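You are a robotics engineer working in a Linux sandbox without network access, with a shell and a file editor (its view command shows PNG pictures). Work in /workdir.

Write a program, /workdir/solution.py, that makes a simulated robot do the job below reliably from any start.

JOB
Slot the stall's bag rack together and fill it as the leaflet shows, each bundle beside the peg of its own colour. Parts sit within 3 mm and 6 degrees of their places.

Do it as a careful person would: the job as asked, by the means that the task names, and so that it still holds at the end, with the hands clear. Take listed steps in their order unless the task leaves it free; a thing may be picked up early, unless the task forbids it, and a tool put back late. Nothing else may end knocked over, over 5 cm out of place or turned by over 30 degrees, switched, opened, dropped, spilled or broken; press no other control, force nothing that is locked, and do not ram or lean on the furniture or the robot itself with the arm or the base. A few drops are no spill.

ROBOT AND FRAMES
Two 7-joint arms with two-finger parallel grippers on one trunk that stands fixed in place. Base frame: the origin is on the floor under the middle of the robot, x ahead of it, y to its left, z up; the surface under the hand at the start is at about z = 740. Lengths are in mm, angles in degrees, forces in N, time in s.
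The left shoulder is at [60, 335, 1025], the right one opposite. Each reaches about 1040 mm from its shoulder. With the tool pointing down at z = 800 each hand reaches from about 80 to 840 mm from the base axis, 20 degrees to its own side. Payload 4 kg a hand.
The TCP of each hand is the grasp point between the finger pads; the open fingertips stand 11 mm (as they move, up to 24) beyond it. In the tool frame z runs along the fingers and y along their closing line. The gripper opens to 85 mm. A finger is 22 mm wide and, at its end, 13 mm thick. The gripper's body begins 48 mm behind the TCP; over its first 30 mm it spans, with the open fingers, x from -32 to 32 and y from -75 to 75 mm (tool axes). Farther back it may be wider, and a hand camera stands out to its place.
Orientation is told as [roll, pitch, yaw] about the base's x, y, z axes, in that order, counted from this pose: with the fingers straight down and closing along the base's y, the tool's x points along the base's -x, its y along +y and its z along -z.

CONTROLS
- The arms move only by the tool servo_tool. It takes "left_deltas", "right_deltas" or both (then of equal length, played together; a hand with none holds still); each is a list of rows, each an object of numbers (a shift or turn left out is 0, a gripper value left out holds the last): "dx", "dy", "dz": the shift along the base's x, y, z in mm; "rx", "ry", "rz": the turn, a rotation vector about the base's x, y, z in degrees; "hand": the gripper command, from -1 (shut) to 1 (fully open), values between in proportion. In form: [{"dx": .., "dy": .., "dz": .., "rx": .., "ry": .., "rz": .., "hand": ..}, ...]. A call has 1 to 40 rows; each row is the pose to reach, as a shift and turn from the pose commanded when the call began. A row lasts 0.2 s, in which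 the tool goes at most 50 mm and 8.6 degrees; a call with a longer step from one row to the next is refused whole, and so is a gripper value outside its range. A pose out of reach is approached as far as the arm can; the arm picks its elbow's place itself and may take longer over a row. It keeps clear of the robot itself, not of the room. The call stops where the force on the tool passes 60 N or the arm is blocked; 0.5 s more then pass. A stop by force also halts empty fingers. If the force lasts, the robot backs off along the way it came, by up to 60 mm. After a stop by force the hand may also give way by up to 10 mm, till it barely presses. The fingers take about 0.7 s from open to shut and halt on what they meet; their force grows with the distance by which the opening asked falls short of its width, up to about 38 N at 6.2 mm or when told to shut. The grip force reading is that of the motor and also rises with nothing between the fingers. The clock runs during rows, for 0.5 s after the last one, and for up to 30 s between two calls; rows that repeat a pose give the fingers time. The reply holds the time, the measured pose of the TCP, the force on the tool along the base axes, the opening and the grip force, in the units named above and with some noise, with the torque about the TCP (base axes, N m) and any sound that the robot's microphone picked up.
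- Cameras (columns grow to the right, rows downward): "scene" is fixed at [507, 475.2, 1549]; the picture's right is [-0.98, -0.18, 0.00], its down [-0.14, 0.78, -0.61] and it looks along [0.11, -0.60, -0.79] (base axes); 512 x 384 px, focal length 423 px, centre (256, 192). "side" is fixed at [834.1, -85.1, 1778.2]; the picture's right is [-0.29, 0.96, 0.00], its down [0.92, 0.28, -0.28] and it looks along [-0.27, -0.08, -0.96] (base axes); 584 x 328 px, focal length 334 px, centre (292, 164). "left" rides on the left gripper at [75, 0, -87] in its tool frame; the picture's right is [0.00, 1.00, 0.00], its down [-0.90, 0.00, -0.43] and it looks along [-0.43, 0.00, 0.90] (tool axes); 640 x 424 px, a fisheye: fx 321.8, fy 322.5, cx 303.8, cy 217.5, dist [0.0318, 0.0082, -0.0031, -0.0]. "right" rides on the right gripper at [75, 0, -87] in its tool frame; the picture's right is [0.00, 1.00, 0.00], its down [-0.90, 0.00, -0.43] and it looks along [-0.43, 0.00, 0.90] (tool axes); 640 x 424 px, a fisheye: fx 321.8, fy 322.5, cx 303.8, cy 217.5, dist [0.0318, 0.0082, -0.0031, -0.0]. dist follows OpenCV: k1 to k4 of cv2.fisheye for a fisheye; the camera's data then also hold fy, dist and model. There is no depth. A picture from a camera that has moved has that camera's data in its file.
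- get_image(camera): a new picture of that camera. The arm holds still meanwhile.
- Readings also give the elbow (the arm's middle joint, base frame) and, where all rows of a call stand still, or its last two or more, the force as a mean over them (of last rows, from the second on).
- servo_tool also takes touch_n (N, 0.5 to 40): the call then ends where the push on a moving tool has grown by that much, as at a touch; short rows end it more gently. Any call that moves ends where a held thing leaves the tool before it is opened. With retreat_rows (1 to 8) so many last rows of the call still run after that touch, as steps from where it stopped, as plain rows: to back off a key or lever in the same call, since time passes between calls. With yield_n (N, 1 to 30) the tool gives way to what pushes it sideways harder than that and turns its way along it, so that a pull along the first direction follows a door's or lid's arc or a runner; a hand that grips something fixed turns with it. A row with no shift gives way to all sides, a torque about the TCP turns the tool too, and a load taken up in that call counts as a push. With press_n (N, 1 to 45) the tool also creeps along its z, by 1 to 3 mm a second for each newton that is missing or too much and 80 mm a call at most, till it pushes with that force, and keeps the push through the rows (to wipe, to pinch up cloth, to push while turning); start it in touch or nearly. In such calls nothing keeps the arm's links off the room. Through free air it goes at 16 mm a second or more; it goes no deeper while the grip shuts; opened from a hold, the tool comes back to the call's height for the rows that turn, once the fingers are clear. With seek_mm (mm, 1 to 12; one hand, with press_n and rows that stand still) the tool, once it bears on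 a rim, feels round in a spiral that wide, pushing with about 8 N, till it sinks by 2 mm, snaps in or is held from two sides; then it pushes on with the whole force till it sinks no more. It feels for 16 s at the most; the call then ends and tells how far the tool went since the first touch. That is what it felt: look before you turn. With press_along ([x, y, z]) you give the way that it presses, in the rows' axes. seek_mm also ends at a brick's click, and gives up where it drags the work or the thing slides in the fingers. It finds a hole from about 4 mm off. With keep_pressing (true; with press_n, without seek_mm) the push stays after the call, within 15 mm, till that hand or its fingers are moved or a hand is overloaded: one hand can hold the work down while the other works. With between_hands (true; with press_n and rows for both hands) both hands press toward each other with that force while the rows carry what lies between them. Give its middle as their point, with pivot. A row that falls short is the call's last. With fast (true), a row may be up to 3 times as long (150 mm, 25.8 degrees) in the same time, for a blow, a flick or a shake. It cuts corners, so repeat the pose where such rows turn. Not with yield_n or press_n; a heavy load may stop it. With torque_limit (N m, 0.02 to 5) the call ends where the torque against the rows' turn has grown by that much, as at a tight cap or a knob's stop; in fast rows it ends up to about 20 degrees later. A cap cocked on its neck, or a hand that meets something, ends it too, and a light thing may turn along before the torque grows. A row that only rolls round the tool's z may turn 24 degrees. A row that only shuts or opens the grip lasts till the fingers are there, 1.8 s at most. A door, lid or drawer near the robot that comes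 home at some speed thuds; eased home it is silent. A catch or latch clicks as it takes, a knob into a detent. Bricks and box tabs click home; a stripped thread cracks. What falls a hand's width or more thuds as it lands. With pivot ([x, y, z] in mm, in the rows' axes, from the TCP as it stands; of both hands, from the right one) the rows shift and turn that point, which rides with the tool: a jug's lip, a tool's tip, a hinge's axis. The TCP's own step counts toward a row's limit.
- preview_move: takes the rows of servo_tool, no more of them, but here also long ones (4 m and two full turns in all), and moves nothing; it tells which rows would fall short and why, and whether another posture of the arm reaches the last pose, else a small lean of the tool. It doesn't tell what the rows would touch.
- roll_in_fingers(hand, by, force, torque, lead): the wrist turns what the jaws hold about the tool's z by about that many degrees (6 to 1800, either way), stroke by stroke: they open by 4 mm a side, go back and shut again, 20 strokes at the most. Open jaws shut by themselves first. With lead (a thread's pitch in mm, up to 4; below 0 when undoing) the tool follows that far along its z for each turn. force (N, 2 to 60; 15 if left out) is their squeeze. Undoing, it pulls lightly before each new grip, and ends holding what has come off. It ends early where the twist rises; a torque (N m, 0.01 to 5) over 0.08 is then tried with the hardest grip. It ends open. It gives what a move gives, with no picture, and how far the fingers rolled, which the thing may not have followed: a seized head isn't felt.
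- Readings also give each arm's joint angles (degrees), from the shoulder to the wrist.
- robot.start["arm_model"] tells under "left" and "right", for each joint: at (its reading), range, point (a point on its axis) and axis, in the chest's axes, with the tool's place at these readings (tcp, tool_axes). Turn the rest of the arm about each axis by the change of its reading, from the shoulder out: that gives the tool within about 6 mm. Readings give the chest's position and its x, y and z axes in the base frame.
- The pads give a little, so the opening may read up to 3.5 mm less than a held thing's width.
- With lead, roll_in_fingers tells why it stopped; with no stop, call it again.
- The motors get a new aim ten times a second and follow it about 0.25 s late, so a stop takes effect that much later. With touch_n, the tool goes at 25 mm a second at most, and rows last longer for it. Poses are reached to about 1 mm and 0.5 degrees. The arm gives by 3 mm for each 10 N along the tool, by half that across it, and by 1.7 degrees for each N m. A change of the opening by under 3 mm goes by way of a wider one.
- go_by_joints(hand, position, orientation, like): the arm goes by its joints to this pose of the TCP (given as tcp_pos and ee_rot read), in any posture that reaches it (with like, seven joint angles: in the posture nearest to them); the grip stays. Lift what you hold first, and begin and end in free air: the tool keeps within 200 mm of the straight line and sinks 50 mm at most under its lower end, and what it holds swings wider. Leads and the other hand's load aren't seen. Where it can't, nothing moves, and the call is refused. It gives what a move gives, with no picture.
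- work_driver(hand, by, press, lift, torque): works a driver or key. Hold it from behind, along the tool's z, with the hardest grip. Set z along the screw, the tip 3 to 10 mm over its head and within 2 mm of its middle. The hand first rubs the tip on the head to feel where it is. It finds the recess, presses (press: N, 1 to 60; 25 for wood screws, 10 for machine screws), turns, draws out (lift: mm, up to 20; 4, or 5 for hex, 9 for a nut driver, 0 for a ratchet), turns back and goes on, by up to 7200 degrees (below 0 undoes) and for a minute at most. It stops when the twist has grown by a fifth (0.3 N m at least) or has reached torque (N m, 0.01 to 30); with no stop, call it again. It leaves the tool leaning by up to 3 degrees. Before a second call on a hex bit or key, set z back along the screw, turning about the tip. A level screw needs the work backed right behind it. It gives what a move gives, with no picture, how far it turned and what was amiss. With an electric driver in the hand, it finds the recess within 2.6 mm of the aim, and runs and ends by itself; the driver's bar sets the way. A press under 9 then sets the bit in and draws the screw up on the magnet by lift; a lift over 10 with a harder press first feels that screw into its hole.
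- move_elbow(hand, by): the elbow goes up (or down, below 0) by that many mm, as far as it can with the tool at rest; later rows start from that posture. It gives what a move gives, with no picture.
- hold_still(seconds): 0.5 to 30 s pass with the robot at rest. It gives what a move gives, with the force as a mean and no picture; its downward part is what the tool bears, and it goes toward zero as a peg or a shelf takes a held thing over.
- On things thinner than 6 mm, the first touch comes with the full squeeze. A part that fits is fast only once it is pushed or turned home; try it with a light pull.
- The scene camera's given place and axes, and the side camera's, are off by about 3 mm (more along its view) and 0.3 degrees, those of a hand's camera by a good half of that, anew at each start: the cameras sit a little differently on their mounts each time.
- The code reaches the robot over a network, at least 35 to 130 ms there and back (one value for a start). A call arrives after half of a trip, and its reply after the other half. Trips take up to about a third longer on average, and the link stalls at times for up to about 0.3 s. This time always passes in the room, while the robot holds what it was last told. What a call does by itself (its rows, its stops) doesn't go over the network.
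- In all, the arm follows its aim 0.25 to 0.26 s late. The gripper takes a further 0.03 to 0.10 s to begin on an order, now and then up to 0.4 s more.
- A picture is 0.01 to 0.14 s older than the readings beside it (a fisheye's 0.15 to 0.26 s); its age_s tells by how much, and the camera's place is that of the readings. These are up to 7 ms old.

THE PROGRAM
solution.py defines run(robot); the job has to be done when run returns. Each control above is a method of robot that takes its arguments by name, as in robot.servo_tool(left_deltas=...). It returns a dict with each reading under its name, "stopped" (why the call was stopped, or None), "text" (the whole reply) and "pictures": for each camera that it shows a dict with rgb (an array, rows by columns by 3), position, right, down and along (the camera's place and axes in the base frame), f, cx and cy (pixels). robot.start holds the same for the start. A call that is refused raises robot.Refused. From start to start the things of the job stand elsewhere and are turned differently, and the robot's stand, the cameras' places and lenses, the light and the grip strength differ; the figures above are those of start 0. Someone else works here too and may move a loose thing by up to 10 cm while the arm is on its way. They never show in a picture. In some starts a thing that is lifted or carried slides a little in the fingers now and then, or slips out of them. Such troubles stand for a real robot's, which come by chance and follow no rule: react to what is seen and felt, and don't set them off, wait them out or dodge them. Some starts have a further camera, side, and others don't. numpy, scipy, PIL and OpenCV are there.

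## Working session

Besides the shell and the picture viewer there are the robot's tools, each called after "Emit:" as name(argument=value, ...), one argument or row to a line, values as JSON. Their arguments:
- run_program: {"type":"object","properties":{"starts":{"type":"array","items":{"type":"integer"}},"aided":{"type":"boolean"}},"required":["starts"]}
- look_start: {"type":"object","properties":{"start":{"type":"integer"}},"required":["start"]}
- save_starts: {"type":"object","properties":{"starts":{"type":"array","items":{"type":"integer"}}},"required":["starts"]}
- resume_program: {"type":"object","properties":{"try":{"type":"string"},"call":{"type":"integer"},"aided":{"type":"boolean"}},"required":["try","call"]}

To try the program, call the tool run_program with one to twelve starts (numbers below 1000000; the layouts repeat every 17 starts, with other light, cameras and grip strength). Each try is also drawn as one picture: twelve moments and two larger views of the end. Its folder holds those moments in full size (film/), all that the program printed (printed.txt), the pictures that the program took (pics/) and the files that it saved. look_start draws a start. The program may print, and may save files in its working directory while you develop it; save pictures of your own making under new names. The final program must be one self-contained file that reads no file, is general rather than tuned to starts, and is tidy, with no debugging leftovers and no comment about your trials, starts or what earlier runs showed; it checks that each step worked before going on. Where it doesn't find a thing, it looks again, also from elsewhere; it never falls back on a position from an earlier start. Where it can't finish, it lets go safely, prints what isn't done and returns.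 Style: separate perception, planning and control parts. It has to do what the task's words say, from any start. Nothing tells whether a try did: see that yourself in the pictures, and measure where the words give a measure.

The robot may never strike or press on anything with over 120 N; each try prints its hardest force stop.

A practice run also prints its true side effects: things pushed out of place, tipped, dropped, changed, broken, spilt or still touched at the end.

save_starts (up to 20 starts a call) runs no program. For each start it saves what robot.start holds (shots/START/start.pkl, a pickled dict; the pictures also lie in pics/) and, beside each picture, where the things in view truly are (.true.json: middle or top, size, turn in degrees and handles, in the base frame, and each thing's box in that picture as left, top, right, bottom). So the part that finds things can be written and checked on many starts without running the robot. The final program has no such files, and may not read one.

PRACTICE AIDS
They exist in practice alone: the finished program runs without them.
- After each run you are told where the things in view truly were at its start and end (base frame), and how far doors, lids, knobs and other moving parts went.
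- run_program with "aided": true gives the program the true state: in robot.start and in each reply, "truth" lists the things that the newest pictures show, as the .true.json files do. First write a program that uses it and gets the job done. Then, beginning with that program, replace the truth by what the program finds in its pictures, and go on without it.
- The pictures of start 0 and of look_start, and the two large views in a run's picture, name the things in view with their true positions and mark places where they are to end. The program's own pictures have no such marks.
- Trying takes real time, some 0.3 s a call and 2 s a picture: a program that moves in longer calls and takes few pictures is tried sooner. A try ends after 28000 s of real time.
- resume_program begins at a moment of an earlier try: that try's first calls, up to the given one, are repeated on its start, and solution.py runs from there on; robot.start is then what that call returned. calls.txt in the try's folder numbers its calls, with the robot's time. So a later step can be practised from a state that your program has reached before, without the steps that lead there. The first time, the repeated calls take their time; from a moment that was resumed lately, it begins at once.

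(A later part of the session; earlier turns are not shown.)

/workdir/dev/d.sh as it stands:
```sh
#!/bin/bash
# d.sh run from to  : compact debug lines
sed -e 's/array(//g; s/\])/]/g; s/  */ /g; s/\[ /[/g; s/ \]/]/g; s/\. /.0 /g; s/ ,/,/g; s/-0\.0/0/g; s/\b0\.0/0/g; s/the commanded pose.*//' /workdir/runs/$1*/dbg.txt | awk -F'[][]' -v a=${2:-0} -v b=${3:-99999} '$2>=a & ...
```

```bash
cd /workdir/dev; W=200 ./d.sh 017_start57 | grep -v "confirm\|register\|change\|in hand\|sounded" | sed -n 1,140p
```

```text
[23] missing [] ['table', 'rack', 'leaflet', 'bar', 'stand']
[23] MOVE purple peg right pick ('rack', [0, -50.0, 10.0], 0) pad [2.0 0 -5.] [-1.0 0 -0.] 10 t 50.4
[31] width 18.8
[32] PLAN 5 [('peg', 1, 0.65), ('peg', 3, 0.35), ('post', 1, 0.6), ('bundle', 0, 0.25), ('bundle', 2, 0.9)]
[43] short -1.9 [-0.3 0.6 -1.9]
[45] home True [-1.0 1.0 -0.6 -0.2 0.1 -0.1]
[49] verify purple peg 0.85 106 [-0.1 1.1 -0.4 -0.9 0.1 0.]
[49] MOVE purple peg right pick ('rack', [60.0, 132.0, 10.0], 0) pad [6.0 0 6.] [-0.7 0 -0.7] 13 t 113.1
[57] width 18.9
[66] short -0.3 [-0.9 0.5 -0.3]
[67] home True [0.2 0.6 -0.3 -0.2 0.2 0.4]
[70] verify purple peg 0.96 28 [0.3 0.8 0.6 -0.1 -0.2 -0.]
[70] MOVE purple peg right pick ('bar', [-130.0, 0, 10.0], 0) pad [0 0 5.] [0.2 0 -1.] 4 t 150.7
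[79] width 18.7
[94] short -0.3 [0.7 -0.5 -0.3]
[96] home True [0.5 -0.8 0 0 -0.1 -0.4]
[101] verify purple peg 1.0 53 [-0.1 -0.6 -0.7 0.2 -0.2 0.]
[101] MOVE side left pick None pad [0 0 31.] [0 0 -1.] 7 t 201.1
[109] width 5.9
[114] examine side 0 (0.7, 199, [2.3, -0.6, -0.2, -1.6, 0.1, 0.1]) (0.57, 173, [2.7, 0.7, 0.3, -1.6, -0.1, -0.1])
[114] MOVE side left ('rack', [-88.0, 0, 20.0], 0) pad [-1.0 0 29.] [0 0 -1.] 0 t 231.2
[125] short 14.2 [0.5 -0.7 14.2]
[126] servo left [-1.3 -5.1 7.1 -1.2 -1.8 -0.2] [-1.4 0 0.9] stopped in row 3 (left hand): it sank and bears again, or is held from two sides; the comm
[126] sought 7.0 [-0.8 4.2 7.]
[126] short 7.0 [-0.8 4.2 7.]
[127] servo left [2.3 0.3 7.8 -1.1 1.0 -0.2] [0.1 0.2 0.4] stopped in row 3 (left hand): it sank and bears again, or is held from two sides; the comm
[127] sought -0.9 [1.2 3.5 -0.9]
[129] home True [0 -2.4 -0.5 2.3 -0.9 -0.]
[134] verify side 0.67 207 [0 -2.2 -0.1 1.8 0.6 -0.1]
[134] MOVE side right pick ('rack', [88.0, 0, 20.0], 0) pad [-23.0 0 23.] [0.3 0 -0.9] 28 t 276.7
[140] width 5.9
[151] short 0.8 [0.2 -0.5 0.8]
[153] home True [-0.8 -0.3 -0.1 0.2 0.1 -0.]
[158] verify side 0.84 238 [0 -0.2 -0.8 -0.4 -0.2 -0.2]
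[158] MOVE wall right pick ('rack', [0, 96.0, 32.0], 0) pad [-22.0 0 24.] [0.2 0 -1.] 10 t 324.5
[164] width 5.9
[176] short 1.0 [0.3 0.7 1.]
[178] home True [0.2 -0.5 0.6 -0.2 0 -0.2]
[183] verify wall 0.88 141 [0.4 -0.3 0.5 -0.4 0.5 -0.3]
[183] MOVE wall left pick ('rack', [0, 48.0, 32.0], 0) pad [-22.0 0 24.] [0.2 0 -1.] 10 t 372.9
[188] width 6.0
[202] short 0.1 [0.6 0.1 0.1]
[204] home True [-0.3 0 0.8 0.2 0 -0.1]
[209] verify wall 0.87 147 [-0.4 0.1 0.7 -0.1 -0.1 -0.1]
[209] MOVE wall left pick ('rack', [0, 0, 32.0], 0) pad [-22.0 0 6.] [0 0 -1.] 6 t 425.4
[218] width 6.1
[232] short 0.4 [-0.1 0.1 0.4]
[234] home True [0.5 -0.4 0.7 -0.3 0 -0.1]
[239] verify wall 0.93 119 [0.6 1.0 0.1 1.5 0.1 -0.]
[239] MOVE wall left pick ('rack', [0, -48.0, 32.0], 0) pad [-22.0 0 24.] [0 0 -1.] 8 t 486.3
[245] width 5.6
[258] short 1.2 [0.1 0 1.2]
[260] home True [0 -0.2 0.7 -0.1 0 -0.3]
[265] verify wall 0.88 149 [0.3 -0.4 1.0 -0.3 0.2 -0.3]
[265] MOVE wall left pick ('rack', [0, -96.0, 32.0], 0) pad [0 0 6.] [0 0 -1.] 6 t 542.7
[274] width 5.9
[286] short -0.8 [2.1 0 -0.8]
[288] home True [0.7 -0.2 -0.5 -0.1 0.1 0.2]
[293] verify wall 0.94 84 [0.5 -0.3 -0.5 -0.4 0.3 0.1]
[293] MOVE green peg right pick ('rack', [122.0, 24.0, 10.0], 0) pad [0 0 5.] [0.2 0 -1.] 3 t 594.9
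[302] width 18.8
[313] short -1.9 [-0.4 0.3 -1.9]
[315] home True [-0.2 0.4 -1.2 0 0.1 -0.1]
[320] verify green peg 0.93 43 [-0.6 0.2 -0.9 -0.2 0 0.]
[320] MOVE purple peg right pick ('rack', [122.0, -24.0, 10.0], 0) pad [0 0 5.] [0.2 0 -1.] 4 t 641.3
[329] width 18.5
[332] DROPPED purple peg row 20
[332] LOST purple peg width 0 at [569.0 -211.0 888.]
[332] Setback: the purple peg slipped out
[355] missing [] ['table', 'rack', 'leaflet', 'bar', 'stand']
[355] MOVE orange peg right pick ('rack', [122.0, -72.0, 10.0], 0) pad [0 0 5.] [0.2 0 -1.] 4 t 709.1
[363] width 18.7
[374] short -0.8 [-0.2 0.9 -0.8]
[376] home True [0 -0.1 -0.9 0.1 0 -0.]
[381] verify orange peg 0.95 41 [-0.1 0.1 -0.5 0.2 0.1 0.]
[381] MOVE red peg right pick ('rack', [122.0, 72.0, 10.0], 0) pad [0 0 5.] [-0.2 0 -1.] 4 t 758.9
[390] width 18.8
[405] short -0.9 [-0.5 -1.1 -0.9]
[407] home True [0.4 -0.7 0.3 0 0 0.4]
[412] verify red peg 1.0 33 [0.2 -0.4 -0.1 0.4 -0.1 -0.]
[412] NO RESCUE purple peg
[412] MOVE post right pick ('rack', [-60.0, 132.0, 56.0], 0) pad [0 -1.0 42.] [0 -0.3 -0.9] 2 t 810.2
[417] width 16.0
[432] short -1.1 [0.3 -0.1 -1.1]
[434] home True [-0.2 0.3 -0.9 -0.1 0.2 -0.1]
[439] verify post 0.93 87 [0.1 0.1 -0.2 -0.1 0 0.6]
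[439] MOVE post right pick ('rack', [60.0, 132.0, 56.0], 0) pad [0 0 42.] [0 -0.2 -1.] 1 t 855.5
[444] width 15.6
[447] DROPPED post row 6
[447] LOST post width 0 at [738.0 -133.0 969.]
[447] Setback: the post slipped out
[470] missing ['post'] ['table', 'rack', 'leaflet', 'bar', 'stand']
[470] fallen (56, 0.69, [817, -574, 747], 90) (52, 0.66, [823, -574, 747], 90) (43, 0.62, [821, -574, 747], 90) (37, 0.58, [823, -574, 747], 89)
[476] fallen (51, 0.55, [825, -574, 745], 89) (49, 0.56, [825, -574, 744], 89) (48, 0.55, [834, -574, 745], 89) (46, 0.53, [830, -574, 744], 90)
[486] fallen (109, 0.82, [750, -175, 832], 0) (58, 0.72, [750, -175, 832], 180) (49, 0.7, [750, -175, 832], 180) (46, 0.62, [826, -574, 747], 91)
[486] FOUND post ([750., -175., 832.], [0., -0., 1.], 'table', True, 0)
[486] MOVE post right pick None pad [2.0 0 42.] [0.7 0 -0.7] 2 t 965.2
[493] width 15.8
[499] examine post 0 (0.81, 116, [-1.1, -0.3, 3.6, -0.3, 0.2, -0.6]) (0.68, 107, [-0.3, 1.1, 3.7, 0.2, 0.3, -1.2]) (0.86, 92, [-1.1, 0.3, -3.6, -0.4, -0.3, 1.2]) (0.75, 88, [0.1, 1.1, -3.8, -0.2, 0.3,
[499] MOVE post left pick offer ('rack', [60.0, 132.0, 56.0], 0) pad [-2.0 0 53.] [-0.8 0 -0.6] 37 t 1004.5
[510] taken 16.0 [-0.5 -0.4 -0.2 0 -0.2 0.1] [1.2 -0.6 0.7]
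[524] short -1.2 [1.2 -0.3 -1.2]
[526] home True [-0.3 0.4 -0.6 0 0 -0.1]
[531] verify post 0.54 90 [-0.1 0.3 0.7 -0.4 -0.3 0.2]
[531] MOVE sign left pick ('rack', [0, 132.0, 123.0], 0) pad [-19.0 0 24.] [0.6 0 -0.8] 18 t 1065.8
[537] width 3.9
[551] short 25.5 [1.8 -0.8 25.5]
[552] servo left [7.4 1.0 4.4 -0.4 -2.8 0.5] [-0.2 0.8 0.8] stopped in row 3 (left hand): it sank and bears again, or is held from two sides; the comm
[552] sought 17.4 [2.8 2.0 17.4]
[552] short 17.4 [2.8 2.0 17.4]
[553] sought 17.8 [-0.7 1.1 17.8]
[554] servo left [5.6 0 5.7 0.2 0.2 -0.6] [0.7 0.3 -1.4] 
[562] short 26.0 [0.1 -0.4 26.]
[563] servo left [4.9 1.7 5.0 -0.1 -2.7 -0.2] [0.5 1.1 0.9] stopped in row 3 (left hand): it sank and bears again, or is held from two sides; the comm
[563] sought 19.1 [1.8 0.5 19.1]
[563] short 19.1 [1.8 0.5 19.1]
[564] sought 17.5 [-1.6 1.6 17.5]
[565] servo left [2.8 -0.8 4.8 -0.1 0.3 -0.7] [-1.0 -0.2 0.4] 
[576] short 37.9 [-3.7 0.5 37.9]
[577] servo left [26.7 -1.7 57.3 -1.3 7.8 0.4] [0 -0.9 0.8] stopped in row 3 (left hand): it sank and bears again, or is held from two sides; the comm
[577] sought -24.6 [-5.6 -8.8 -24.6]
[577] short -24.6 [-5.6 -8.8 -24.6]
[579] home False [5.9 -4.5 -27.7 1.3 7.8 -0.9]
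[588] short 20.0 [2.1 0 20.]
[589] servo left [12.8 -3.2 33.5 0.6 6.1 0.] [0.1 -1.8 0.5] stopped in row 3 (left hand): it sank and bears again, or is held from two sides; the comm
[589] sought -15.0 [-0.7 -7.9 -15.]
[589] short -15.0 [-0.7 -7.9 -15.]
[591] home False [4.9 -1.7 -18.9 0.1 6.0 -0.2]
[592] Setback: the sign does not go in
[594] examine sign 56 (0.72, 126, [-13.2, 0.9, -2.7, -0.1, 29.5, 0.5]) (0.57, 133, [-13.3, -1.3, 3.7, 0.1, -30.0, -0.8])
[594] MOVE sign left ('stand', [0, -60.0, 41.0], 0) pad [-21.0 -1.0 20.] [0.9 0 -0.5] 1 t 1210.4
[606] short 0.8 [0.3 -1.6 0.8]
[608] home True [0.1 -0.4 1.3 -0.1 -0.2 -0.1]
[613] verify sign 0.59 167 [-0.1 0.7 0.6 1.4 0.5 0.]
[613] MOVE sign left pick ('rack', [0, 132.0, 123.0], 0) pad [-21.0 0 9.] [-0.6 0 -0.8] 9 t 1244.3
[619] Setback: the sign has moved
[619] MOVE sign left pick ('rack', [0, 132.0, 123.0], 0) pad [19.0 0 9.] [-0.6 0 -0.8] 10 t 1256.8
[627] width 3.9
[643] short 40.0 [1.3 0 40.]
[644] servo left [-15.4 1.6 20.6 0 -8.6 1.] [-0.4 0.4 0.3] stopped in row 3 (left hand): it sank and bears again, or is held from two sides; the comm
```

```bash
cd /workdir/dev; for s in 59 60 68; do echo == $s; W=210 ./d.sh 017_start$s | grep -i "post" | grep -v "confirm\|register\|change\|in hand\|sounded" | sed -n 1,32p; done
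```

```text
== 59
[31] PLAN 1 [('peg', 1, 0.4), ('peg', 3, 0.9), ('post', 1, 0.5), ('bundle', 0, 0.35), ('bundle', 2, 0.65)]
[395] MOVE post right pick ('rack', [-60.0, 132.0, 56.0], 0) pad [0 0 42.] [0 0 -1.] 0 t 845.4
[421] verify post 0.74 127 [-0.1 0.2 -0.7 -0.2 -0.3 -0.9]
[421] MOVE post right pick ('rack', [60.0, 132.0, 56.0], 0) pad [0 0 42.] [0 0 -1.] 0 t 895.8
[429] DROPPED post row 5
[429] LOST post width 0 at [598.0 -134.0 967.]
[429] Setback: the post slipped out
[451] missing ['post'] ['table', 'rack', 'leaflet', 'bar', 'stand']
[472] FOUND post ([611., -202., 832.], [-0., 0., 1.], 'table', True, 0)
[472] MOVE post right pick None pad [-2.0 0 42.] [-0.7 0 -0.7] 1 t 1008.4
[485] examine post 4 (0.74, 125, [2.3, 0, 0.4, 0.2, -0.2, 0.2]) (0.73, 111, [0, -2.3, 0.1, -0.2, -0.2, -0.]) (0.74, 119, [2.3, 0.1, 1.0, 0.2, 0.1, -0.1]) (0.78, 113, [-0.1, -2.4, 0.3, 0.1, -0.2, 0.5])
[485] MOVE post left pick offer ('rack', [60.0, 132.0, 56.0], 0) pad [1.0 0 42.] [0.3 0 -0.9] 28 t 1048.9
[528] verify post 0.6 143 [0.6 -0.4 0 -0.3 0.6 -1.4]
== 60
[30] PLAN 3 [('peg', 2, 0.3), ('peg', 3, 0.6), ('post', 1, 0.15), ('bundle', 0, 0.55), ('bundle', 3, 0.3)]
[338] MOVE post right pick ('rack', [-60.0, 132.0, 56.0], 0) pad [0 -1.0 42.] [0 -0.3 -0.9] 2 t 634.5
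[395] Setback: the post does not go in
[399] examine post 2 (0.43, 103, [-0.9, 1.9, 0.5, 1.7, -0.7, -0.8]) (0.32, 96, [1.8, 1.0, 1.0, -0.6, -1.8, -1.1]) (0.5, 74, [-1.1, -1.6, -1.7, 1.8, 0.5, 0.8]) (0.5, 62, [-1.7, 1.1, -1.3, 0.6, -1.8, 1.3])
[399] MOVE post left pick offer ('rack', [-60.0, 132.0, 56.0], 0) pad [0 0 42.] [0 -0.2 -1.] 26 t 744.2
[435] verify post 0.57 120 [0.2 0.6 0 0.1 -0.3 0.1]
[435] MOVE post right pick ('rack', [60.0, 132.0, 56.0], 0) pad [0 0 42.] [0 0 -1.] 0 t 806.7
[444] DROPPED post row 1
[444] LOST post width 0.3 at [672.0 -201.0 971.]
[444] Setback: the post slipped out
[466] missing ['post'] ['table', 'rack', 'leaflet', 'bar', 'stand']
[478] FOUND post ([609., -227., 768.], [01, -1.0, -0.], 'table', True, 0)
[478] MOVE post right pick None pad [0 -3.0 -30.] [0 1.0 0.] 12 t 893.5
[490] examine post 0 (0.72, 95, [0.4, 0.7, -0.2, 0.9, 0.4, 1.4]) (0.64, 89, [0.5, -1.0, -0.9, 1.0, -1.1, 1.]) (0.58, 130, [-0.1, 0.3, 1.0, -1.2, 0, -2.7]) (0.57, 123, [0.6, -0.9, 1.0, -0.9, 0.7, -0.6])
[490] MOVE post left pick offer ('rack', [60.0, 132.0, 56.0], 0) pad [0 -1.0 42.] [0 -0.3 -0.9] 27 t 927.4
[520] verify post 0.82 90 [-0.5 -0.2 1.3 -0.5 0.1 -0.6]
== 68
[30] PLAN 2 [('peg', 0, 0.55), ('peg', 1, 0.1), ('post', 0, 0.75), ('sign', 0, 0.8), ('bundle', 1, 0.45), ('bundle', 2, 0.15)]
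[479] MOVE post right pick ('rack', [-60.0, 132.0, 56.0], 0) pad [0 0 42.] [0 -0.2 -1.] 1 t 1049.7
[488] DROPPED post row 12
[488] LOST post width 0.1 at [695.0 -64.0 937.]
[488] Setback: the post slipped out
[512] missing ['post'] ['table', 'rack', 'leaflet', 'bar', 'stand']
[523] FOUND post ([687., -128., 770.], [04, -1.0, -0.], 'table', True, 64)
[523] MOVE post right pick ('rack', [-60.0, 132.0, 56.0], 0) pad [0 0 42.] [0 -0.2 -1.] 1 t 1149.9
[568] Setback: the post does not go in
[571] examine post 1 (0.68, 77, [-0.1, 0.5, -0.4, 0.4, -0.1, 0.5]) (0.58, 90, [0.3, 0.1, 0.3, -1.0, -0.8, 1.5]) (0.67, 82, [-0.1, -0.4, 0.2, 0.4, 1.3, -0.7]) (0.77, 65, [-0.3, 0.1, 2.3, 0.1, -1.0, -1.6])
[571] MOVE post left pick offer ('rack', [-60.0, 132.0, 56.0], 0) pad [0 -1.0 42.] [0 -0.3 -0.9] 27 t 1284.0
[575] examine post 0 (0.58, 97, [-1.8, 0, 1.2, 0.1, 0.6, 0.9]) (0.62, 95, [-0.1, 1.6, 1.4, 0.2, 0.3, 0.8]) (0.6, 96, [-1.6, 0.1, -1.4, -0.3, -0.1, -0.8]) (0.7, 87, [0.1, 1.6, -1.5, -0.2, 0.3, -0.7])
[575] MOVE post right ('bar', [78.0, 0, 56.0], 0) pad [0 -2.0 43.] [0 -0.2 -1.] 0 t 1292.9
[632] verify post 0.67 103 [0.9 0.1 0.8 -0.1 -0.5 -1.4]
[632] MOVE post right pick ('rack', [-60.0, 132.0, 56.0], 0) pad [1.0 0 42.] [0.5 0 -0.9] 3 t 1419.9
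[685] Setback: the post does not go in
[687] examine post 4 (0.84, 105, [-1.3, 0, -0.2, 0, 2.0, -0.7]) (0.72, 103, [0.1, 1.0, 0.6, 2.1, 0, 0.5]) (0.79, 98, [-1.1, -0.1, -0.3, 0, -2.0, 0.1]) (0.81, 93, [-0.1, 1.0, -1.1, -2.3, 0, -0.4])
[687] MOVE post right ('bar', [78.0, 0, 56.0], 0) pad [2.0 0 39.] [0.6 0 -0.8] 0 t 1559.4
[732] verify post 0.78 116 [-0.5 -0.3 -0.3 -0.1 0.4 0.3]
[732] MOVE post right pick ('rack', [-60.0, 132.0, 56.0], 0) pad [-1.0 0 42.] [-0.5 0 -0.9] 3 t 1645.9
[780] Setback: the post does not go in
[782] examine post 2 (0.84, 76, [1.7, 0.9, -0.8, 0.7, -1.6, -0.7]) (0.63, 68, [0.5, -1.7, -0.6, -1.6, -0.7, -0.4]) (0.92, 51, [1.7, -0.6, 0.7, 0.7, 1.6, 0.5]) (0.85, 47, [-0.4, -1.7, 0.5, 1.6, -0.6, 0.4])
[782] MOVE post left pick offer ('rack', [-60.0, 132.0, 56.0], 0) pad [0 1.0 42.] [0 0.5 -0.9] 28 t 1784.2
[835] Setback: the post does not go in
[838] examine post 1 (0.75, 89, [-0.4, -0.5, -0.1, -1.4, -0.1, 3.2]) (0.64, 108, [-0.9, 0.3, -2.1, -0.2, 0.9, 3.9]) (0.71, 102, [-0.4, -0.5, -6.4, -1.1, 0, -3.6]) (0.82, 103, [-0.1, 0.4, 0.2, 0.2, 1.0, -4.])
[838] MOVE post right pick offer ('rack', [-60.0, 132.0, 56.0], 0) pad [0 1.0 42.] [0 0.5 -0.9] 29 t 1938.0
[843] examine post 2 (0.7, 135, [-1.2, 0.2, -1.0, -0.3, -0.2, -0.8]) (0.76, 131, [0.2, 1.2, -1.3, -0.1, 0.4, -0.9]) (0.68, 111, [-1.4, -0.3, 1.9, -0.3, 0.5, 0.9]) (0.77, 101, [-0.2, 1.3, 1.5, 0.2, 0.3, 0.8])
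[843] MOVE post left ('rack', [-60.0, 132.0, 56.0], 0) pad [1.0 0 41.] [0 0.5 -0.9] 2 t 1952.6
[890] Setback: the post does not go in
[895] Setback: the post had to be laid down
[919] missing ['post'] ['table', 'rack', 'leaflet', 'bar', 'stand']
[931] FOUND post ([580., 325., 746.], [0., 1., -0.], 'table', True, 0)
```

```bash
cd /workdir; cat src/37_fallen.py; sed -n 95,218p src/30_vision.py
```

```text
class FreshEdges:
    """The edges in a picture that the known things neither explain nor hide."""

    def __init__(self, shot, known):
        self.shot = copy.copy(shot)
        self.shot.tensor = 1.5 * cv2.GaussianBlur(shot.tensor, (0, 0), 0.9)
        rows, columns = shot.rgb.shape[:2]
        pixels = np.stack(np.meshgrid(np.arange(1, columns, 3), np.arange(1, rows, 3)), -1)
        depth = np.minimum([known.boxes.entries(shot.eye, shot.eye + shot.rays(row)) for row in pixels], 2000)
        self.depth = cv2.resize(np.float32(depth) + 3, (columns, rows), interpolation=cv2.INTER_NEAREST)
        explained = np.uint8(shot.masked)
        lines = edges_in_sight(known, np.eye(4), shot, Boxes())
        strokes = shot.project(lines[:, None, :3] + np.array([[-7], [7]]) * lines[:, None, 3:])[0]
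        cv2.polylines(explained, np.round(strokes).astype(np.int32), False, 1, 2)
        self.depth[explained > 0] = 0

    def open(self, points):
        pixels, inside = self.shot.project(points)
        return inside & (length(points - self.shot.eye) < sample(self.depth, pixels))

    def evidence(self, points, directions):
        """How far the picture speaks for (above 0) or against (below 0) edges through points."""
        pixels, normals, _ = self.shot.edge_normals(points, directions)
        return (self.shot.edge_strength(pixels, normals) - 0.35) * self.open(points)

    def segments(self, plan, colour):
        """The straight edges that border on a paint, as pairs of points on a plan."""
        pixels, inside = self.shot.project(plan.points)
        tones = sample(self.shot.tones, pixels) * inside[..., None]
        layers = (150 + 70 * tones[..., 2], 128 + 130 * (tones[..., 0] - tones[..., 1]))
        found = [cv2.createLineSegmentDetector().detect(np.uint8(np.clip(layer, 0, 255)))[0] for layer in layers]
        ends = np.concatenate([np.zeros((0, 1, 4))] + [ends for ends in found if ends is not None]).reshape(-1, 2, 2)
        ends = plan.points[0, 0] + np.pad(ends * plan.cell, ((0, 0), (0, 0), (0, 1)))
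        ends = ends[length(ends[:, 1] - ends[:, 0]) > 35]
        points = np.linspace(ends[:, 0], ends[:, 1], 9, axis=1)
        across = 2.5 * np.cross(Z, unit(ends[:, 1] - ends[:, 0]))[:, None]
        paint = np.maximum(self.shot.paint(colour), paint_in(self.shot.tones, colour, faint=True))
        painted = np.max([sample(paint, self.shot.project(points + side)[0]).mean(1) for side in (-across, across)], 0)
        pixels, inside = self.shot.project(points)
        return ends[(painted > 0.3) & ((inside & (sample(self.depth, pixels) > 1)).mean(1) > 0.6)]


def lines_in_space(views, colour, longest, count=18):
    """The clearest straight edges that the pictures agree on, as pairs of end points."""
    plan = Plan(WORKSPACE, TABLE + 50, 1.2)
    found = [view.segments(plan, colour) for view in views]
    seen_by = np.repeat(np.arange(len(views)), [len(segments) for segments in found])
    eyes = np.array([view.shot.eye for view in views])[seen_by]
    rays = np.concatenate(found) - eyes[:, None]
    normals = unit(np.cross(rays[:, 0], rays[:, 1]))
    facing = rays @ normals.T
    reach = (np.sum(eyes * normals, 1) - eyes @ normals.T)[:, None] / np.where(facing == 0, 1e-9, facing)
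    on_table = (abs(eyes[:, 2, None, None] + reach * rays[..., 2:] - TABLE - 100) < 103).all(1)
    i, j = np.nonzero(on_table & on_table.T & (seen_by[:, None] < seen_by) & (abs(normals @ normals.T) < 0.98))
    ends = np.hstack([eyes[a, None] + reach[a, :, b, None] * rays[a] for a, b in ((i, j), (j, i))])
    along = np.sum(ends * unit(np.cross(normals[i], normals[j]))[:, None], -1)
    shared = np.ptp(along[:, :2], axis=1) + np.ptp(along[:, 2:], axis=1) - np.ptp(along, axis=1)
    good = (shared > 25) & (np.ptp(along, axis=1) < longest + 10)
    i, j, lines = i[good], j[good], np.take_along_axis(ends, along.argsort(1)[:, [0, 3], None], 1)[good]
    spans = lines[:, 1] - lines[:, 0]
    points = np.linspace(lines[:, 0], lines[:, 1], 10, axis=1)[:, 1:-1]
    scores = sum(view.evidence(points, unit(spans)[:, None]).sum(1) for view in views) * np.sqrt(length(spans))
    best = []
    while len(best) < count and scores.max(initial=0) > 0:
        best.append(lines[scores.argmax()])
        planes = unit(np.cross(best[-1][0] - eyes, best[-1][1] - eyes))
        used = (abs(np.sum(rays * planes[:, None], -1)) < 2.0).all(1)
        scores[used[i] | used[j]] = 0
    return np.reshape(best, (-1, 2, 3))


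def box_evidence(views, halves, lines, poses):
    """The evidence for a box's edges at each of many poses."""
    points, directions = apply(poses, lines[:, :3]), lines[:, 3:] @ poses[:, :3, :3].transpose(0, 2, 1)
    faces = np.sign(lines[:, :3]) * (abs(lines[:, :3]) > halves - 0.01)
    total = np.zeros(len(poses))
    for view in views:
        if view.shot.project(points[0])[1].any():
            eyes = np.einsum('ni,nij->nj', view.shot.eye - place_of(poses), poses[:, :3, :3])
            total += (view.evidence(points, directions) * (eyes[:, None] * faces > halves).any(-1)).sum(1)
    return np.where(place_of(poses)[:, 2] - abs(poses[:, 2, :3]) @ halves > TABLE - 4, total, -np.inf)


def boxes_on_line(views, halves, a, b, others):
    """The likeliest poses of a box (longest along x) that has a long edge on a line, each with its evidence.

    Its roll about the line is told by its other long edges, and by any other lines that then lie in its broad faces.
    """
    span = min(length(b - a) / 2, halves[0])
    frame = shift(*(a + b) / 2) @ turn(swing(X, b - a))
    rolls = np.array([turn(X, degrees) for degrees in np.arange(0, 360, 70 / halves[1:].max())])
    corners = [(y * halves[1], z * halves[2]) for y in (-1, 1) for z in (-1, 1)]
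    rails = np.vstack([segment((-span, y, z), (span, y, z), span / 3) for y, z in corners])
    whole = prism(notched(2 * halves[0], 2 * halves[2]), 2 * halves[1], 10.0)
    slides = np.array([shift(x) for x in np.arange(span - halves[0] - 6, halves[0] - span + 6, 2.0)])
    found = []
    for corner in corners[:2]:
        poses = frame @ rolls @ shift(0, *corner)
        ends = abs(apply(inv(poses), others.reshape(-1, 3))).reshape(len(poses), -1, 2, 3)
        in_face = (abs(ends[..., 1] - halves[1]) < 2.5) & (ends < halves * (2, 1, 1) + 4).all(-1)
        scores = box_evidence(views, halves, rails, poses) + 15 * in_face.all(2).sum(1)
        peaks = np.flatnonzero((scores == ndimage.maximum_filter1d(scores, 9, mode='wrap')) & np.isfinite(scores))
        for pose in poses[peaks[np.argsort(-scores[peaks])[:3]]]:
            scores_along = box_evidence(views, halves, whole, pose @ slides)
            found.append((scores_along.max(), pose @ slides[scores_along.argmax()]))
    return found


def ways_round(shape, pose, shots, blockers):
    """Fits of a part that about fills the box at a pose, one for each way round."""
    spans = np.where(np.r_[shape.size, 0, 0, 0] > 40, 6.0, 0.0)
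    return [fit(shape, sweep(shape, pose @ flip, shots, spans, np.full(6, 1.5), blockers), shots, np.full(6, 3.0), blockers)
            for flip in shape.flips]


def find_in_any_pose(shape, colour, shots, known):
    """A plate, post or bundle however it lies, from the edges that the known things leave unexplained."""
    def merit(match):
        lines = [edges_in_sight(shape, match.pose, view.shot, Boxes()) for view in views]
        return match.support ** 2 * sum(view.evidence(apply(match.pose, seen[:, :3]), seen[:, 3:] @ match.pose[:3, :3].T).sum()
                                        for view, seen in zip(views, lines) if len(seen))

    def fits_in(pose):
        return known.boxes.grown(-1.5).distances(apply(pose, core) + Z).min() > 0

    views = [FreshEdges(shot, known) for shot in shots]
    lengthwise = turn(Y, 90) if shape is POST else np.eye(4)
    halves = abs(lengthwise[:3, :3]) @ shape.size / 2
    lines = lines_in_space(views, colour, shape.size.max())
    found = [entry for a, b in lines for entry in boxes_on_line(views, halves, a, b, lines)]
    core = np.array([(x, 0, 0) for x in (-halves[0] / 3, 0, halves[0] / 3)])
    poses = []
    for evidence, pose in sorted(found, key=lambda entry: -entry[0]):
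        if len(poses) < 4 and evidence > 0 and all(distance(pose, other) > 6 for other in poses) and fits_in(pose):
            poses.append(pose)
    matches = [match for pose in poses for match in ways_round(shape, pose @ lengthwise, shots, known.boxes)
               if fits_in(match.pose @ inv(lengthwise))]
    print('   fallen', *sorted([(round(merit(m)), round(m.support, 2), place_of(m.pose).round().astype(int).tolist(), round(angle(m.pose[:3, 2], Z))) for m in matches])[::-1][:4])  # DBG
    match = max(matches, key=lambda match: merit(match) * (1 + 0.05 * match.pose[2, 2]), default=None)
    return match if match and merit(match) > 15 else None
        return np.concatenate([unit(flat) * np.sin(theta), np.cos(theta)], -1) @ self.pose[:3, :3].T

    def covered(self, boxes):
        """A mask of the pixels on which the boxes lie."""
        mask = np.zeros(self.rgb.shape[:2], np.uint8)
        corners = boxes.corners().reshape(-1, 8, 3)
        shares = np.linspace(0, 1, 7)[:, None, None, None]
        ends = [corners[:, [a for a in range(8) for bit in (1, 2, 4) if not a & bit]],
                corners[:, [a | bit for a in range(8) for bit in (1, 2, 4) if not a & bit]]]
        for points in np.moveaxis(ends[0] + shares * (ends[1] - ends[0]), 0, 1).reshape(len(corners), 84, 3):
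            points = points[angle(points - self.eye, self.pose[:3, 2]) < 76]
            if len(points) > 2:
                cv2.fillConvexPoly(mask, cv2.convexHull(np.round(self.project(points)[0]).astype(np.int32)), 1)
        return mask > 0

    @cached_property
    def masked(self):
        return self.covered(self.robot_boxes)

    def paint(self, colour):
        return paint_in(self.tones, colour)

    def sees(self, points, blockers=Boxes()):
        return self.project(points)[1] & ~(self.robot_boxes + blockers).hide(self.eye, points)

    def edge_normals(self, points, directions):
        pixels, inside = self.project(points)
        along = unit(self.project(points + 0.2 * directions)[0] - pixels)
        return pixels, np.stack([-along[..., 1], along[..., 0]], -1), inside

    def edge_strength(self, pixels, normals):
        """How clearly the picture shows an edge across the normals, from 0 to 1."""
        xx, xy, yy = np.moveaxis(sample(self.tensor, pixels), -1, 0)
        nx, ny = normals[..., 0], normals[..., 1]
        across = np.maximum(xx * nx * nx + 2 * xy * nx * ny + yy * ny * ny, 0)
        clear = np.maximum(np.sqrt(across) - 1.5 * np.sqrt(np.maximum(xx + yy - across, 0)), 0)
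        return clear ** 2 / (clear ** 2 + 0.04 ** 2)

    def nearest_edges(self, pixels, normals, reach):
        """Offsets along the normals to the likeliest edges within reach (pixels), and their strengths."""
        steps = np.arange(-reach - 0.5, reach + 0.6, 0.5)
        spots = pixels[:, None] + steps[:, None] * normals[:, None]
        slope = 1e-4 * length(sum(sample(self.gradient[k], spots) * normals[:, k, None, None] for k in (0, 1)))
        before, here, after = slope[:, :-2], slope[:, 1:-1], slope[:, 2:]
        strength = self.edge_strength(spots[:, 1:-1], normals[:, None]) * ((here >= before) & (here > after))
        rows = np.arange(len(pixels))
        best = np.argmax(strength * here ** 0.3 * np.exp(-(steps[1:-1] / reach) ** 2), 1)
        a, b, c = before[rows, best], here[rows, best], after[rows, best]
        return steps[1 + best] + 0.25 * (a - c) / np.minimum(a - 2 * b + c, -1e-9), strength[rows, best]


@dataclass
class Match:
    """A fitted pose; support is the share of the edges in sight that the pictures confirm."""
    pose: np.ndarray
    support: float
    count: int

    def holds(self, support=0.45, count=12):
        return self.support >= support and self.count >= count


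def edges_in_sight(shape, pose, shot, blockers):
    """The edge samples that a shot can show, thinned out where they are foreshortened."""
    eye = apply(inv(pose), shot.eye)
    lines = shape.edges(eye)
    breadth = np.minimum(1.4 * length(np.cross(unit(lines[:, :3] - eye), lines[:, 3:])), 1)
    lines = lines[(np.diff(np.floor(np.cumsum(np.r_[0.5, breadth]))) > 0) & (breadth > 0.35)]
    return lines[shot.sees(apply(pose, lines[:, :3]), blockers)]


def edge_scores(shape, poses, shots, blockers=Boxes(), most=120):
    """Mean edge strength for each of many poses that lie close to the first of them."""
    total, count = np.zeros(len(poses)), np.full(len(poses), 4.0)
    for shot in shots:
        lines = edges_in_sight(shape, poses[0], shot, blockers)
        lines = lines[::len(lines) // most + 1]
        directions = lines[:, 3:] @ poses[:, :3, :3].transpose(0, 2, 1)
        pixels, normals, inside = shot.edge_normals(apply(poses, lines[:, :3]), directions)
        total += (shot.edge_strength(pixels, normals) * inside).sum(1)
        count += inside.sum(1)
    return total / np.maximum(count, 0.6 * count.max())


def sweep(shape, pose, shots, spans, steps, blockers=Boxes(), pivot=(0, 0, 0)):
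    """The best pose on a grid of shifts and of turns about a pivot (six spans and steps, in the thing's own axes)."""
    axes = [np.arange(-(span // step), span // step + 1) * step for span, step in zip(spans, steps)]
    grid = np.array(sorted(itertools.product(*axes), key=lambda six: sum(map(abs, six))), float)
    moves = np.tile(np.eye(4), (len(grid), 1, 1))
    moves[:, :3, 3], moves[:, :3, :3] = grid[:, :3], Rotation.from_rotvec(grid[:, 3:], degrees=True).as_matrix()
    moves = shift(*pivot) @ moves @ inv(shift(*pivot))
    scores = edge_scores(shape, pose @ moves, shots, blockers)
    return pose @ moves[np.argmax(scores - 0.012 * length(grid / np.maximum(spans, 1e-9)))]


def fit(shape, pose, shots, slack, blockers=Boxes(), reaches=(4, 3, 2, 1.5), prior=None):
    """Pull a model's edges onto the pictures' edges; slack is how far each of its six freedoms may stray."""
    prior = pose if prior is None else prior
    stiffness = 1 / np.maximum(slack, 1e-4) ** 2
    support, count = 0.0, 0
    for reach in reaches:
        rows, offsets, strengths = [], [], []
        for shot in shots:
            lines = edges_in_sight(shape, pose, shot, blockers)
            if len(lines):
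                pixels, normals, _ = shot.edge_normals(apply(pose, lines[:, :3]), lines[:, 3:] @ pose[:3, :3].T)
                nudged = np.array([pose @ twist(six) for six in 0.01 * np.eye(6)])
                rows.append(np.sum((shot.project(apply(nudged, lines[:, :3]))[0] - pixels) * normals, 2).T / 0.01)
                offset, strength = shot.nearest_edges(pixels, normals, reach)
                offsets.append(offset)
                strengths.append(strength)
        if not rows:
            break
        rows, offsets, strengths = np.vstack(rows), np.concatenate(offsets), np.concatenate(strengths)
        strayed, step = untwist(inv(prior) @ pose), np.zeros(6)
        for _ in range(6):
            weights = strengths / (1 + ((offsets - rows @ step) / (0.4 * reach)) ** 2) ** 2
            step = np.linalg.solve(rows.T @ (rows * weights[:, None]) + np.diag(stiffness),
                                   rows.T @ (weights * offsets) - stiffness * strayed)
        pose = pose @ twist(step)
        count = len(offsets)
        support = float(np.mean((strengths > 0.2) & (abs(offsets - rows @ step) < 1.3)))
    return Match(pose, support, count)
```

```bash
cd /workdir/dev; W=200 ./d.sh 017_start60 338 436 | grep -v "register"; echo; W=200 ./d.sh 017_start68 523 570 | grep -v "register"
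```

```text
[338] confirm post (0.8, 334, [-0.3, -0.3, 0.1, -0.2, 0.2, -0.8])
[338] confirm post (0.75, 299, [0, 0, 0.1, -0.2, 0.1, 0.3])
[338] confirm sign (0.69, 541, [1.1, -0.9, 0.5, 0.1, 0, 0.4])
[338] confirm red bundle (0.81, 780, [0.6, -1.0, 0.7, -0.2, 0.2, 0.3])
[338] confirm green bundle (0.79, 639, [0.6, -1.0, 0.5, 0, 0.1, 0.1])
[338] confirm purple bundle (0.82, 654, [0.4, -1.0, 0.5, -0.1, 0.1, 0.1])
[338] confirm orange bundle (0.83, 779, [0.3, -0.5, 0.5, -0.2, -0.1, -0.1])
[338] missing [] ['table', 'rack', 'leaflet', 'bar', 'stand']
[338] NO RESCUE orange peg
[338] MOVE post right pick ('rack', [-60.0, 132.0, 56.0], 0) pad [0 -1.0 42.] [0 -0.3 -0.9] 2 t 634.5
[340] confirm post (0.7, 33, [-0.5, -1.7, 0, 0, 0, -0.2])
[343] width 16.0
[349] in hand post 83 (0.51, [0.7, -0.2, 0.1]) (0.64, [1.8, 4.1, -1.2]) SLID
[349] change [2.6 -0.6 4.5 0 -1.2 0.]
[352] in hand post 77 (0.52, [0, -0.1, -0.]) (0.52, [0.5, -21.9, 2.1]) 
[352] change [-0.3 -0.3 -0.7 0.1 0 -0.4]
[355] in hand post 77 (0.57, [0.1, -0.2, 0.]) (0.62, [1.0, -11.5, 0.4]) 
[355] change [0.2 0 -0.3 -0.1 0 0.2]
[357] servo right [4.8 0.2 -16.0 0 0 -0.1] [0.3 -0.2 1.5] stopped in row 9 (right hand): the force on the tool changed by as much as was asked; the 
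[357] short 4.7 [-0.7 -0.2 4.7]
[358] sought 5.2 [-0.8 1.6 5.2]
[359] servo right [-4.0 -2.1 6.0 0.8 -0.5 -0.3] [-0.3 -0.3 -1.] 
[362] in hand post 76 (0.5, [0, 0, -0.1]) (0.64, [0.4, -17.0, -1.3]) SLID
[362] change [7.3 -0.3 -15.5 0 -1.3 -0.]
[365] in hand post 81 (0.43, [0.1, -0.1, 0.]) (0.59, [0.1, -12.9, 0.1]) SLID
[365] change [3.8 0.9 -12.6 0 0.1 -0.]
[368] in hand post 91 (0.43, [0, 0.1, 0.]) (0.57, [0.1, -15.1, 0.1]) SLID
[368] change [4.6 -0.7 -14.2 0 0.1 -0.1]
[370] short -11.4 [0.6 0 -11.4]
[372] in hand post 75 (0.48, [-0.1, 0.2, -0.]) (0.56, [-0.2, 3.6, 0.8]) 
[372] home True [0.1 0.3 -11.2 0.1 0.1 -0.1]
[376] in hand post 106 (0.37, [-0.1, 0.3, 0.]) (0.46, [18.2, 2.7, 6.9]) 
[376] change [0 -0.1 0.3 0 0 0.]
[379] in hand post 105 (0.51, [-0.2, 0.2, -0.1]) (0.51, [-0.2, 0.4, -0.1]) 
[379] change [-1.1 0.6 -0.8 0 -0.1 0.]
[381] short -11.5 [0.6 -0.5 -11.5]
[383] in hand post 76 (0.5, [0.1, 0, 0.]) (0.64, [0.3, 3.4, 1.2]) SLID
[383] home True [-1.1 1.2 -7.9 1.3 0 0.2]
[387] in hand post 99 (0.35, [0.4, -0.2, 0.1]) (0.44, [-0.5, -5.3, -1.8]) 
[387] change [-1.2 0.4 -0.5 0 0 -0.1]
[390] in hand post 97 (0.37, [0.1, 0, 0.1]) (0.46, [0.8, 4.5, 2.1]) 
[390] change [0.4 -0.3 -0.1 0 0 0.1]
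[392] short -11.7 [-0.7 0.5 -11.7]
[394] in hand post 71 (0.59, [-0.1, 0.1, -0.]) (0.59, [-0.1, -0.2, -0.2]) 
[394] home True [0.7 0.4 -11.3 0 -0.2 0.3]
[395] Setback: the post does not go in
[399] examine post 2 (0.43, 103, [-0.9, 1.9, 0.5, 1.7, -0.7, -0.8]) (0.32, 96, [1.8, 1.0, 1.0, -0.6, -1.8, -1.1]) (0.5, 74, [-1.1, -1.6, -1.7, 1.8, 0.5, 0.8]) (0.5, 62, [-1.7, 1.1, -1.3, 0.6, -1.8, 1.
[399] MOVE post left pick offer ('rack', [-60.0, 132.0, 56.0], 0) pad [0 0 42.] [0 -0.2 -1.] 26 t 744.2
[406] in hand post 57 (0.18, [0.1, 0.1, 0.1]) (0.37, [6.8, -11.6, 7.2]) 
[409] taken 16.0 [0 -0.7 -0.2 -0.2 -0.1 0.2] [-1.2 0.1 1.2]
[417] in hand post 83 (0.4, [-0.1, 0, 0.1]) (0.66, [2.3, -5.8, -1.1]) SLID
[417] change [5.0 -0.5 -4.0 0 -1.1 -0.2]
[420] in hand post 82 (0.57, [-0.1, 0, -0.1]) (0.58, [-0.1, -8.5, 0.6]) 
[420] change [-0.2 -0.1 0.5 0 -0.1 0.2]
[423] in hand post 83 (0.57, [0.6, -0.4, 0.2]) (0.7, [0.8, -27.1, 0.2]) SLID
[423] change [4.5 0.2 -26.3 0 0.2 -0.3]
[426] in hand post 103 (0.62, [-0.3, 0.1, -0.1]) (0.63, [-0.3, -0.4, -0.4]) 
[426] change [0.2 0.7 -0.2 0 -0.1 0.2]
[428] servo left [2.8 0.6 -13.9 -0.1 0.3 0.2] [1.0 -0.8 0.3] stopped in row 9 (left hand): the force on the tool changed by as much as was asked; the c
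[428] short 2.1 [0.6 -0.6 2.1]
[430] in hand post 78 (0.64, [0.3, -0.2, 0.1]) (0.63, [0.7, 0.9, 0.8]) 
[430] home True [-0.4 0.1 2.4 -0.2 0.1 -0.2]
[431] servo left [2.1 -0.8 -14.9 0.1 -0.1 0.1] [-0.1 -0.4 1.] stopped in row 6 (left hand): the force on the tool changed by as much as was asked; the c
[435] verify post 0.57 120 [0.2 0.6 0 0.1 -0.3 0.1]
[435] MOVE post right pick ('rack', [60.0, 132.0, 56.0], 0) pad [0 0 42.] [0 0 -1.] 0 t 806.7

[523] fallen (121, 0.78, [687, -128, 770], 90) (114, 0.81, [687, -128, 770], 90) (110, 0.74, [687, -128, 770], 90) (75, 0.69, [687, -128, 770], 90)
[523] FOUND post ([687., -128., 770.], [04, -1.0, -0.], 'table', True, 64)
[523] MOVE post right pick ('rack', [-60.0, 132.0, 56.0], 0) pad [0 0 42.] [0 -0.2 -1.] 1 t 1149.9
[525] confirm post (0.82, 44, [-0.9, -0.3, -0.1, -0.1, 0.1, 0.3])
[528] width 15.9
[534] in hand post 84 (0.75, [0, 0.3, -0.1]) (0.74, [0, 0.3, -0.2]) 
[534] change [0.4 0.8 0.3 0 -0.1 -0.]
[537] in hand post 85 (0.71, [0, 0, -0.1]) (0.75, [0.1, -10.2, -0.3]) 
[537] change [0.4 -0.2 -0.8 0 -0.1 0.1]
[538] servo right [3.7 -0.3 -9.9 0.3 -0.1 0.] [-0.1 1.0 1.5] stopped in row 3 (right hand): the force on the tool changed by as much as was asked; the 
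[539] servo right [9.1 -0.3 -41.5 0.3 -0.1 0.] [0.1 0.5 1.2] stopped in row 4 (right hand): the force on the tool changed by as much as was asked; the 
[539] short 30.5 [1.8 0.3 30.5]
[540] sought 29.8 [-1.3 -1.1 29.8]
[544] in hand post 85 (0.73, [-0.4, 0.8, -0.4]) (0.73, [-0.7, -15.0, -0.3]) 
[544] change [0.1 -0.4 0.5 0 -0.4 0.1]
[545] servo right [0.2 0 -9.2 -0.1 0.2 -0.] [-0.3 -0.7 0.9] stopped in row 3 (right hand): the force on the tool changed by as much as was asked; the 
[546] servo right [5.8 0.2 -40.7 0 -0.3 -0.1] [0.3 -0.8 0.9] stopped in row 3 (right hand): the force on the tool changed by as much as was asked; the 
[546] short 29.1 [-1.0 -0.2 29.1]
[547] sought 29.2 [-4.9 -1.5 29.2]
[549] servo right [-2.3 0 5.5 0.3 -0.9 -0.4] [-0.3 0.3 0.5] 
[551] in hand post 88 (0.7, [-0.6, 0.2, -0.2]) (0.72, [-0.5, 0.4, -0.7]) 
[551] change [0.7 0.2 -1.4 0 -0.2 0.]
[554] in hand post 82 (0.74, [0.1, 0.4, -0.3]) (0.8, [0.1, 0.1, -0.6]) 
[554] change [-0.2 -0.1 1.4 0 -0.3 -0.1]
[555] servo right [1.3 1.0 -8.9 -0.2 0 0.2] [0.6 0 1.3] stopped in row 3 (right hand): the force on the tool changed by as much as was asked; the 
[556] servo right [6.2 1.0 -40.6 -0.1 0 0.2] [-0.5 -0.6 0.5] stopped in row 3 (right hand): the force on the tool changed by as much as was asked; the 
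[556] short 29.0 [-0.3 -1.0 29.]
[557] sought 28.2 [-2.9 -1.6 28.2]
[559] servo right [-3.2 -0.2 5.6 0.1 -1.0 -0.2] [-0.3 0.5 -0.1] 
[561] in hand post 85 (0.68, [0.1, 0.5, 0.]) (0.71, [0, 5.6, -0.6]) 
[561] change [1.0 0.1 0.3 0 0 0.1]
[564] in hand post 81 (0.75, [0.2, 0.1, 0.]) (0.78, [0, 5.4, -0.3]) 
[564] change [-1.3 -1.1 1.8 0 0 0.1]
[565] servo right [2.4 1.2 -10.9 0.2 -0.3 -0.4] [0 0.4 1.2] stopped in row 3 (right hand): the force on the tool changed by as much as was asked; the 
[566] servo right [7.6 0.7 -42.3 0.3 -0.3 -0.4] [-0.5 -0.2 0.2] stopped in row 3 (right hand): the force on the tool changed by as much as was asked; the 
[566] short 30.9 [0.8 -0.6 30.9]
[567] sought 30.5 [-1.9 -3.0 30.5]
[568] Setback: the post does not go in
```

```bash
cd /workdir/dev; W=190 ./d.sh 017_start59 60 395 | grep -v "register\|change\|in hand\|home\|short\|width" | grep -A3 -B1 -i "peg" | grep -v "confirm [^o]\|confirm orange b" | sed -n 1,70p
```

```text
[212] verify wall 0.89 81 [0.6 0.3 -0.8 -0.3 0.4 0.2]
[212] MOVE green peg right pick ('rack', [122.0, 24.0, 10.0], 0) pad [0 0 5.] [0.2 0 -1.] 3 t 433.0
[234] servo right [0.7 1.9 14.3 0.6 0.7 0.1] [0.2 -0.3 -0.6] stopped in row 3 (right hand): it sank and bears again, or is held from two sides; the com
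[234] sought -1.0 [-3.2 1.9 -1.]
[241] verify green peg 0.88 49 [0.6 0.4 -1.7 -0.2 0.1 0.]
[241] MOVE purple peg right pick ('rack', [122.0, -24.0, 10.0], 0) pad [0 0 5.] [0.2 0 -1.] 5 t 494.4
[254] DROPPED purple peg row 16
[254] Setback: the purple peg slipped out
[277] confirm orange peg None
--
[277] missing [] ['table', 'rack', 'leaflet', 'bar', 'stand']
[277] MOVE orange peg right pick ('rack', [122.0, -72.0, 10.0], 0) pad [0 0 5.] [0.2 0 -1.] 5 t 573.4
[279] confirm orange peg (0.58, 36, [-1.0, 3.4, 0, 0, 0, 0.])
[282] confirm orange peg (0.88, 84, [-0.7, 0.5, -0.2, 0, 0, 0.])
[287] Setback: the orange peg could not be lifted
[312] confirm orange peg (0.67, 256, [1.0, -4.6, -0.8, 0, 0, 0.])
--
[312] missing [] ['table', 'rack', 'leaflet', 'bar', 'stand']
[312] MOVE red peg right pick ('rack', [122.0, 72.0, 10.0], 0) pad [0 0 5.] [0.2 0 -1.] 8 t 651.6
[333] servo right [6.1 2.9 11.4 0.9 -1.4 -1.2] [-0.2 -1.2 -0.1] stopped in row 3 (right hand): it sank and bears again, or is held from two sides; the com
[333] sought -1.0 [-1.6 -3.9 -1.]
[340] verify red peg 0.94 50 [-0.3 0.6 -0.8 -0.1 0 0.]
[340] MOVE orange peg right pick ('rack', [122.0, -72.0, 10.0], 0) pad [0 0 5.] [-0.2 0 -1.] 9 t 714.4
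[342] confirm orange peg (0.89, 28, [0.3, -7.4, -0.1, 0, 0, 0.])
[342] Setback: the orange peg has moved
[342] MOVE orange peg right pick ('rack', [122.0, -72.0, 10.0], 0) pad [0 0 5.] [0.3 0 -1.] 12 t 723.2
[346] confirm orange peg (0.61, 36, [-0.3, 8.7, -0.1, 0, 0, 0.])
[346] Setback: the orange peg has moved
[346] MOVE orange peg right pick ('rack', [122.0, -72.0, 10.0], 0) pad [0 0 5.] [-0.2 0 -1.] 14 t 735.9
[349] confirm orange peg (0.82, 57, [0.2, -5.6, -0.1, 0, 0, -0.])
[352] confirm orange peg (0.76, 54, [0.1, -0.4, -0.1, 0, 0, -0.])
[352] Setback: the orange peg has moved
[352] MOVE orange peg right pick ('rack', [122.0, -72.0, 10.0], 0) pad [0 0 5.] [0.3 0 -1.] 17 t 749.5
[355] confirm orange peg (0.66, 38, [-1.2, 6.8, -0.1, 0, 0, 0.])
[355] Setback: the orange peg has moved
[355] MOVE orange peg right pick ('rack', [122.0, -72.0, 10.0], 0) pad [0 0 5.] [-0.2 0 -1.] 20 t 758.3
[358] confirm orange peg (0.93, 28, [0.9, -8.4, -0.1, 0, 0, 0.])
[358] Setback: the orange peg has moved
[358] MOVE orange peg right pick ('rack', [122.0, -72.0, 10.0], 0) pad [0 0 5.] [0.3 0 -1.] 22 t 766.5
[361] confirm orange peg (0.63, 38, [-0.1, 7.0, -0.1, 0, 0, 0.])
[361] Setback: the orange peg has moved
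[361] MOVE orange peg right pick ('rack', [122.0, -72.0, 10.0], 0) pad [0 0 5.] [-0.2 0 -1.] 25 t 774.8
[364] confirm orange peg (0.93, 28, [-0.2, -7.2, -0.1, 0, 0, 0.])
[364] Setback: the orange peg has moved
[364] MOVE orange peg right pick ('rack', [122.0, -72.0, 10.0], 0) pad [0 0 5.] [-0.3 0 -1.] 28 t 783.2
[367] confirm orange peg (1.0, 28, [-0.7, 4.7, -0.1, 0, 0, 0.])
[370] confirm orange peg (0.61, 33, [-0.1, 0.8, 0, 0, 0, 0.])
[388] sought 2.9 [-1.5 3.8 2.9]
[395] verify orange peg 1.0 28 [-2.1 -0.7 0.7 0 0.8 -0.]
[395] NO RESCUE purple peg
[395] MOVE post right pick ('rack', [-60.0, 132.0, 56.0], 0) pad [0 0 42.] [0 0 -1.] 0 t 845.4
```

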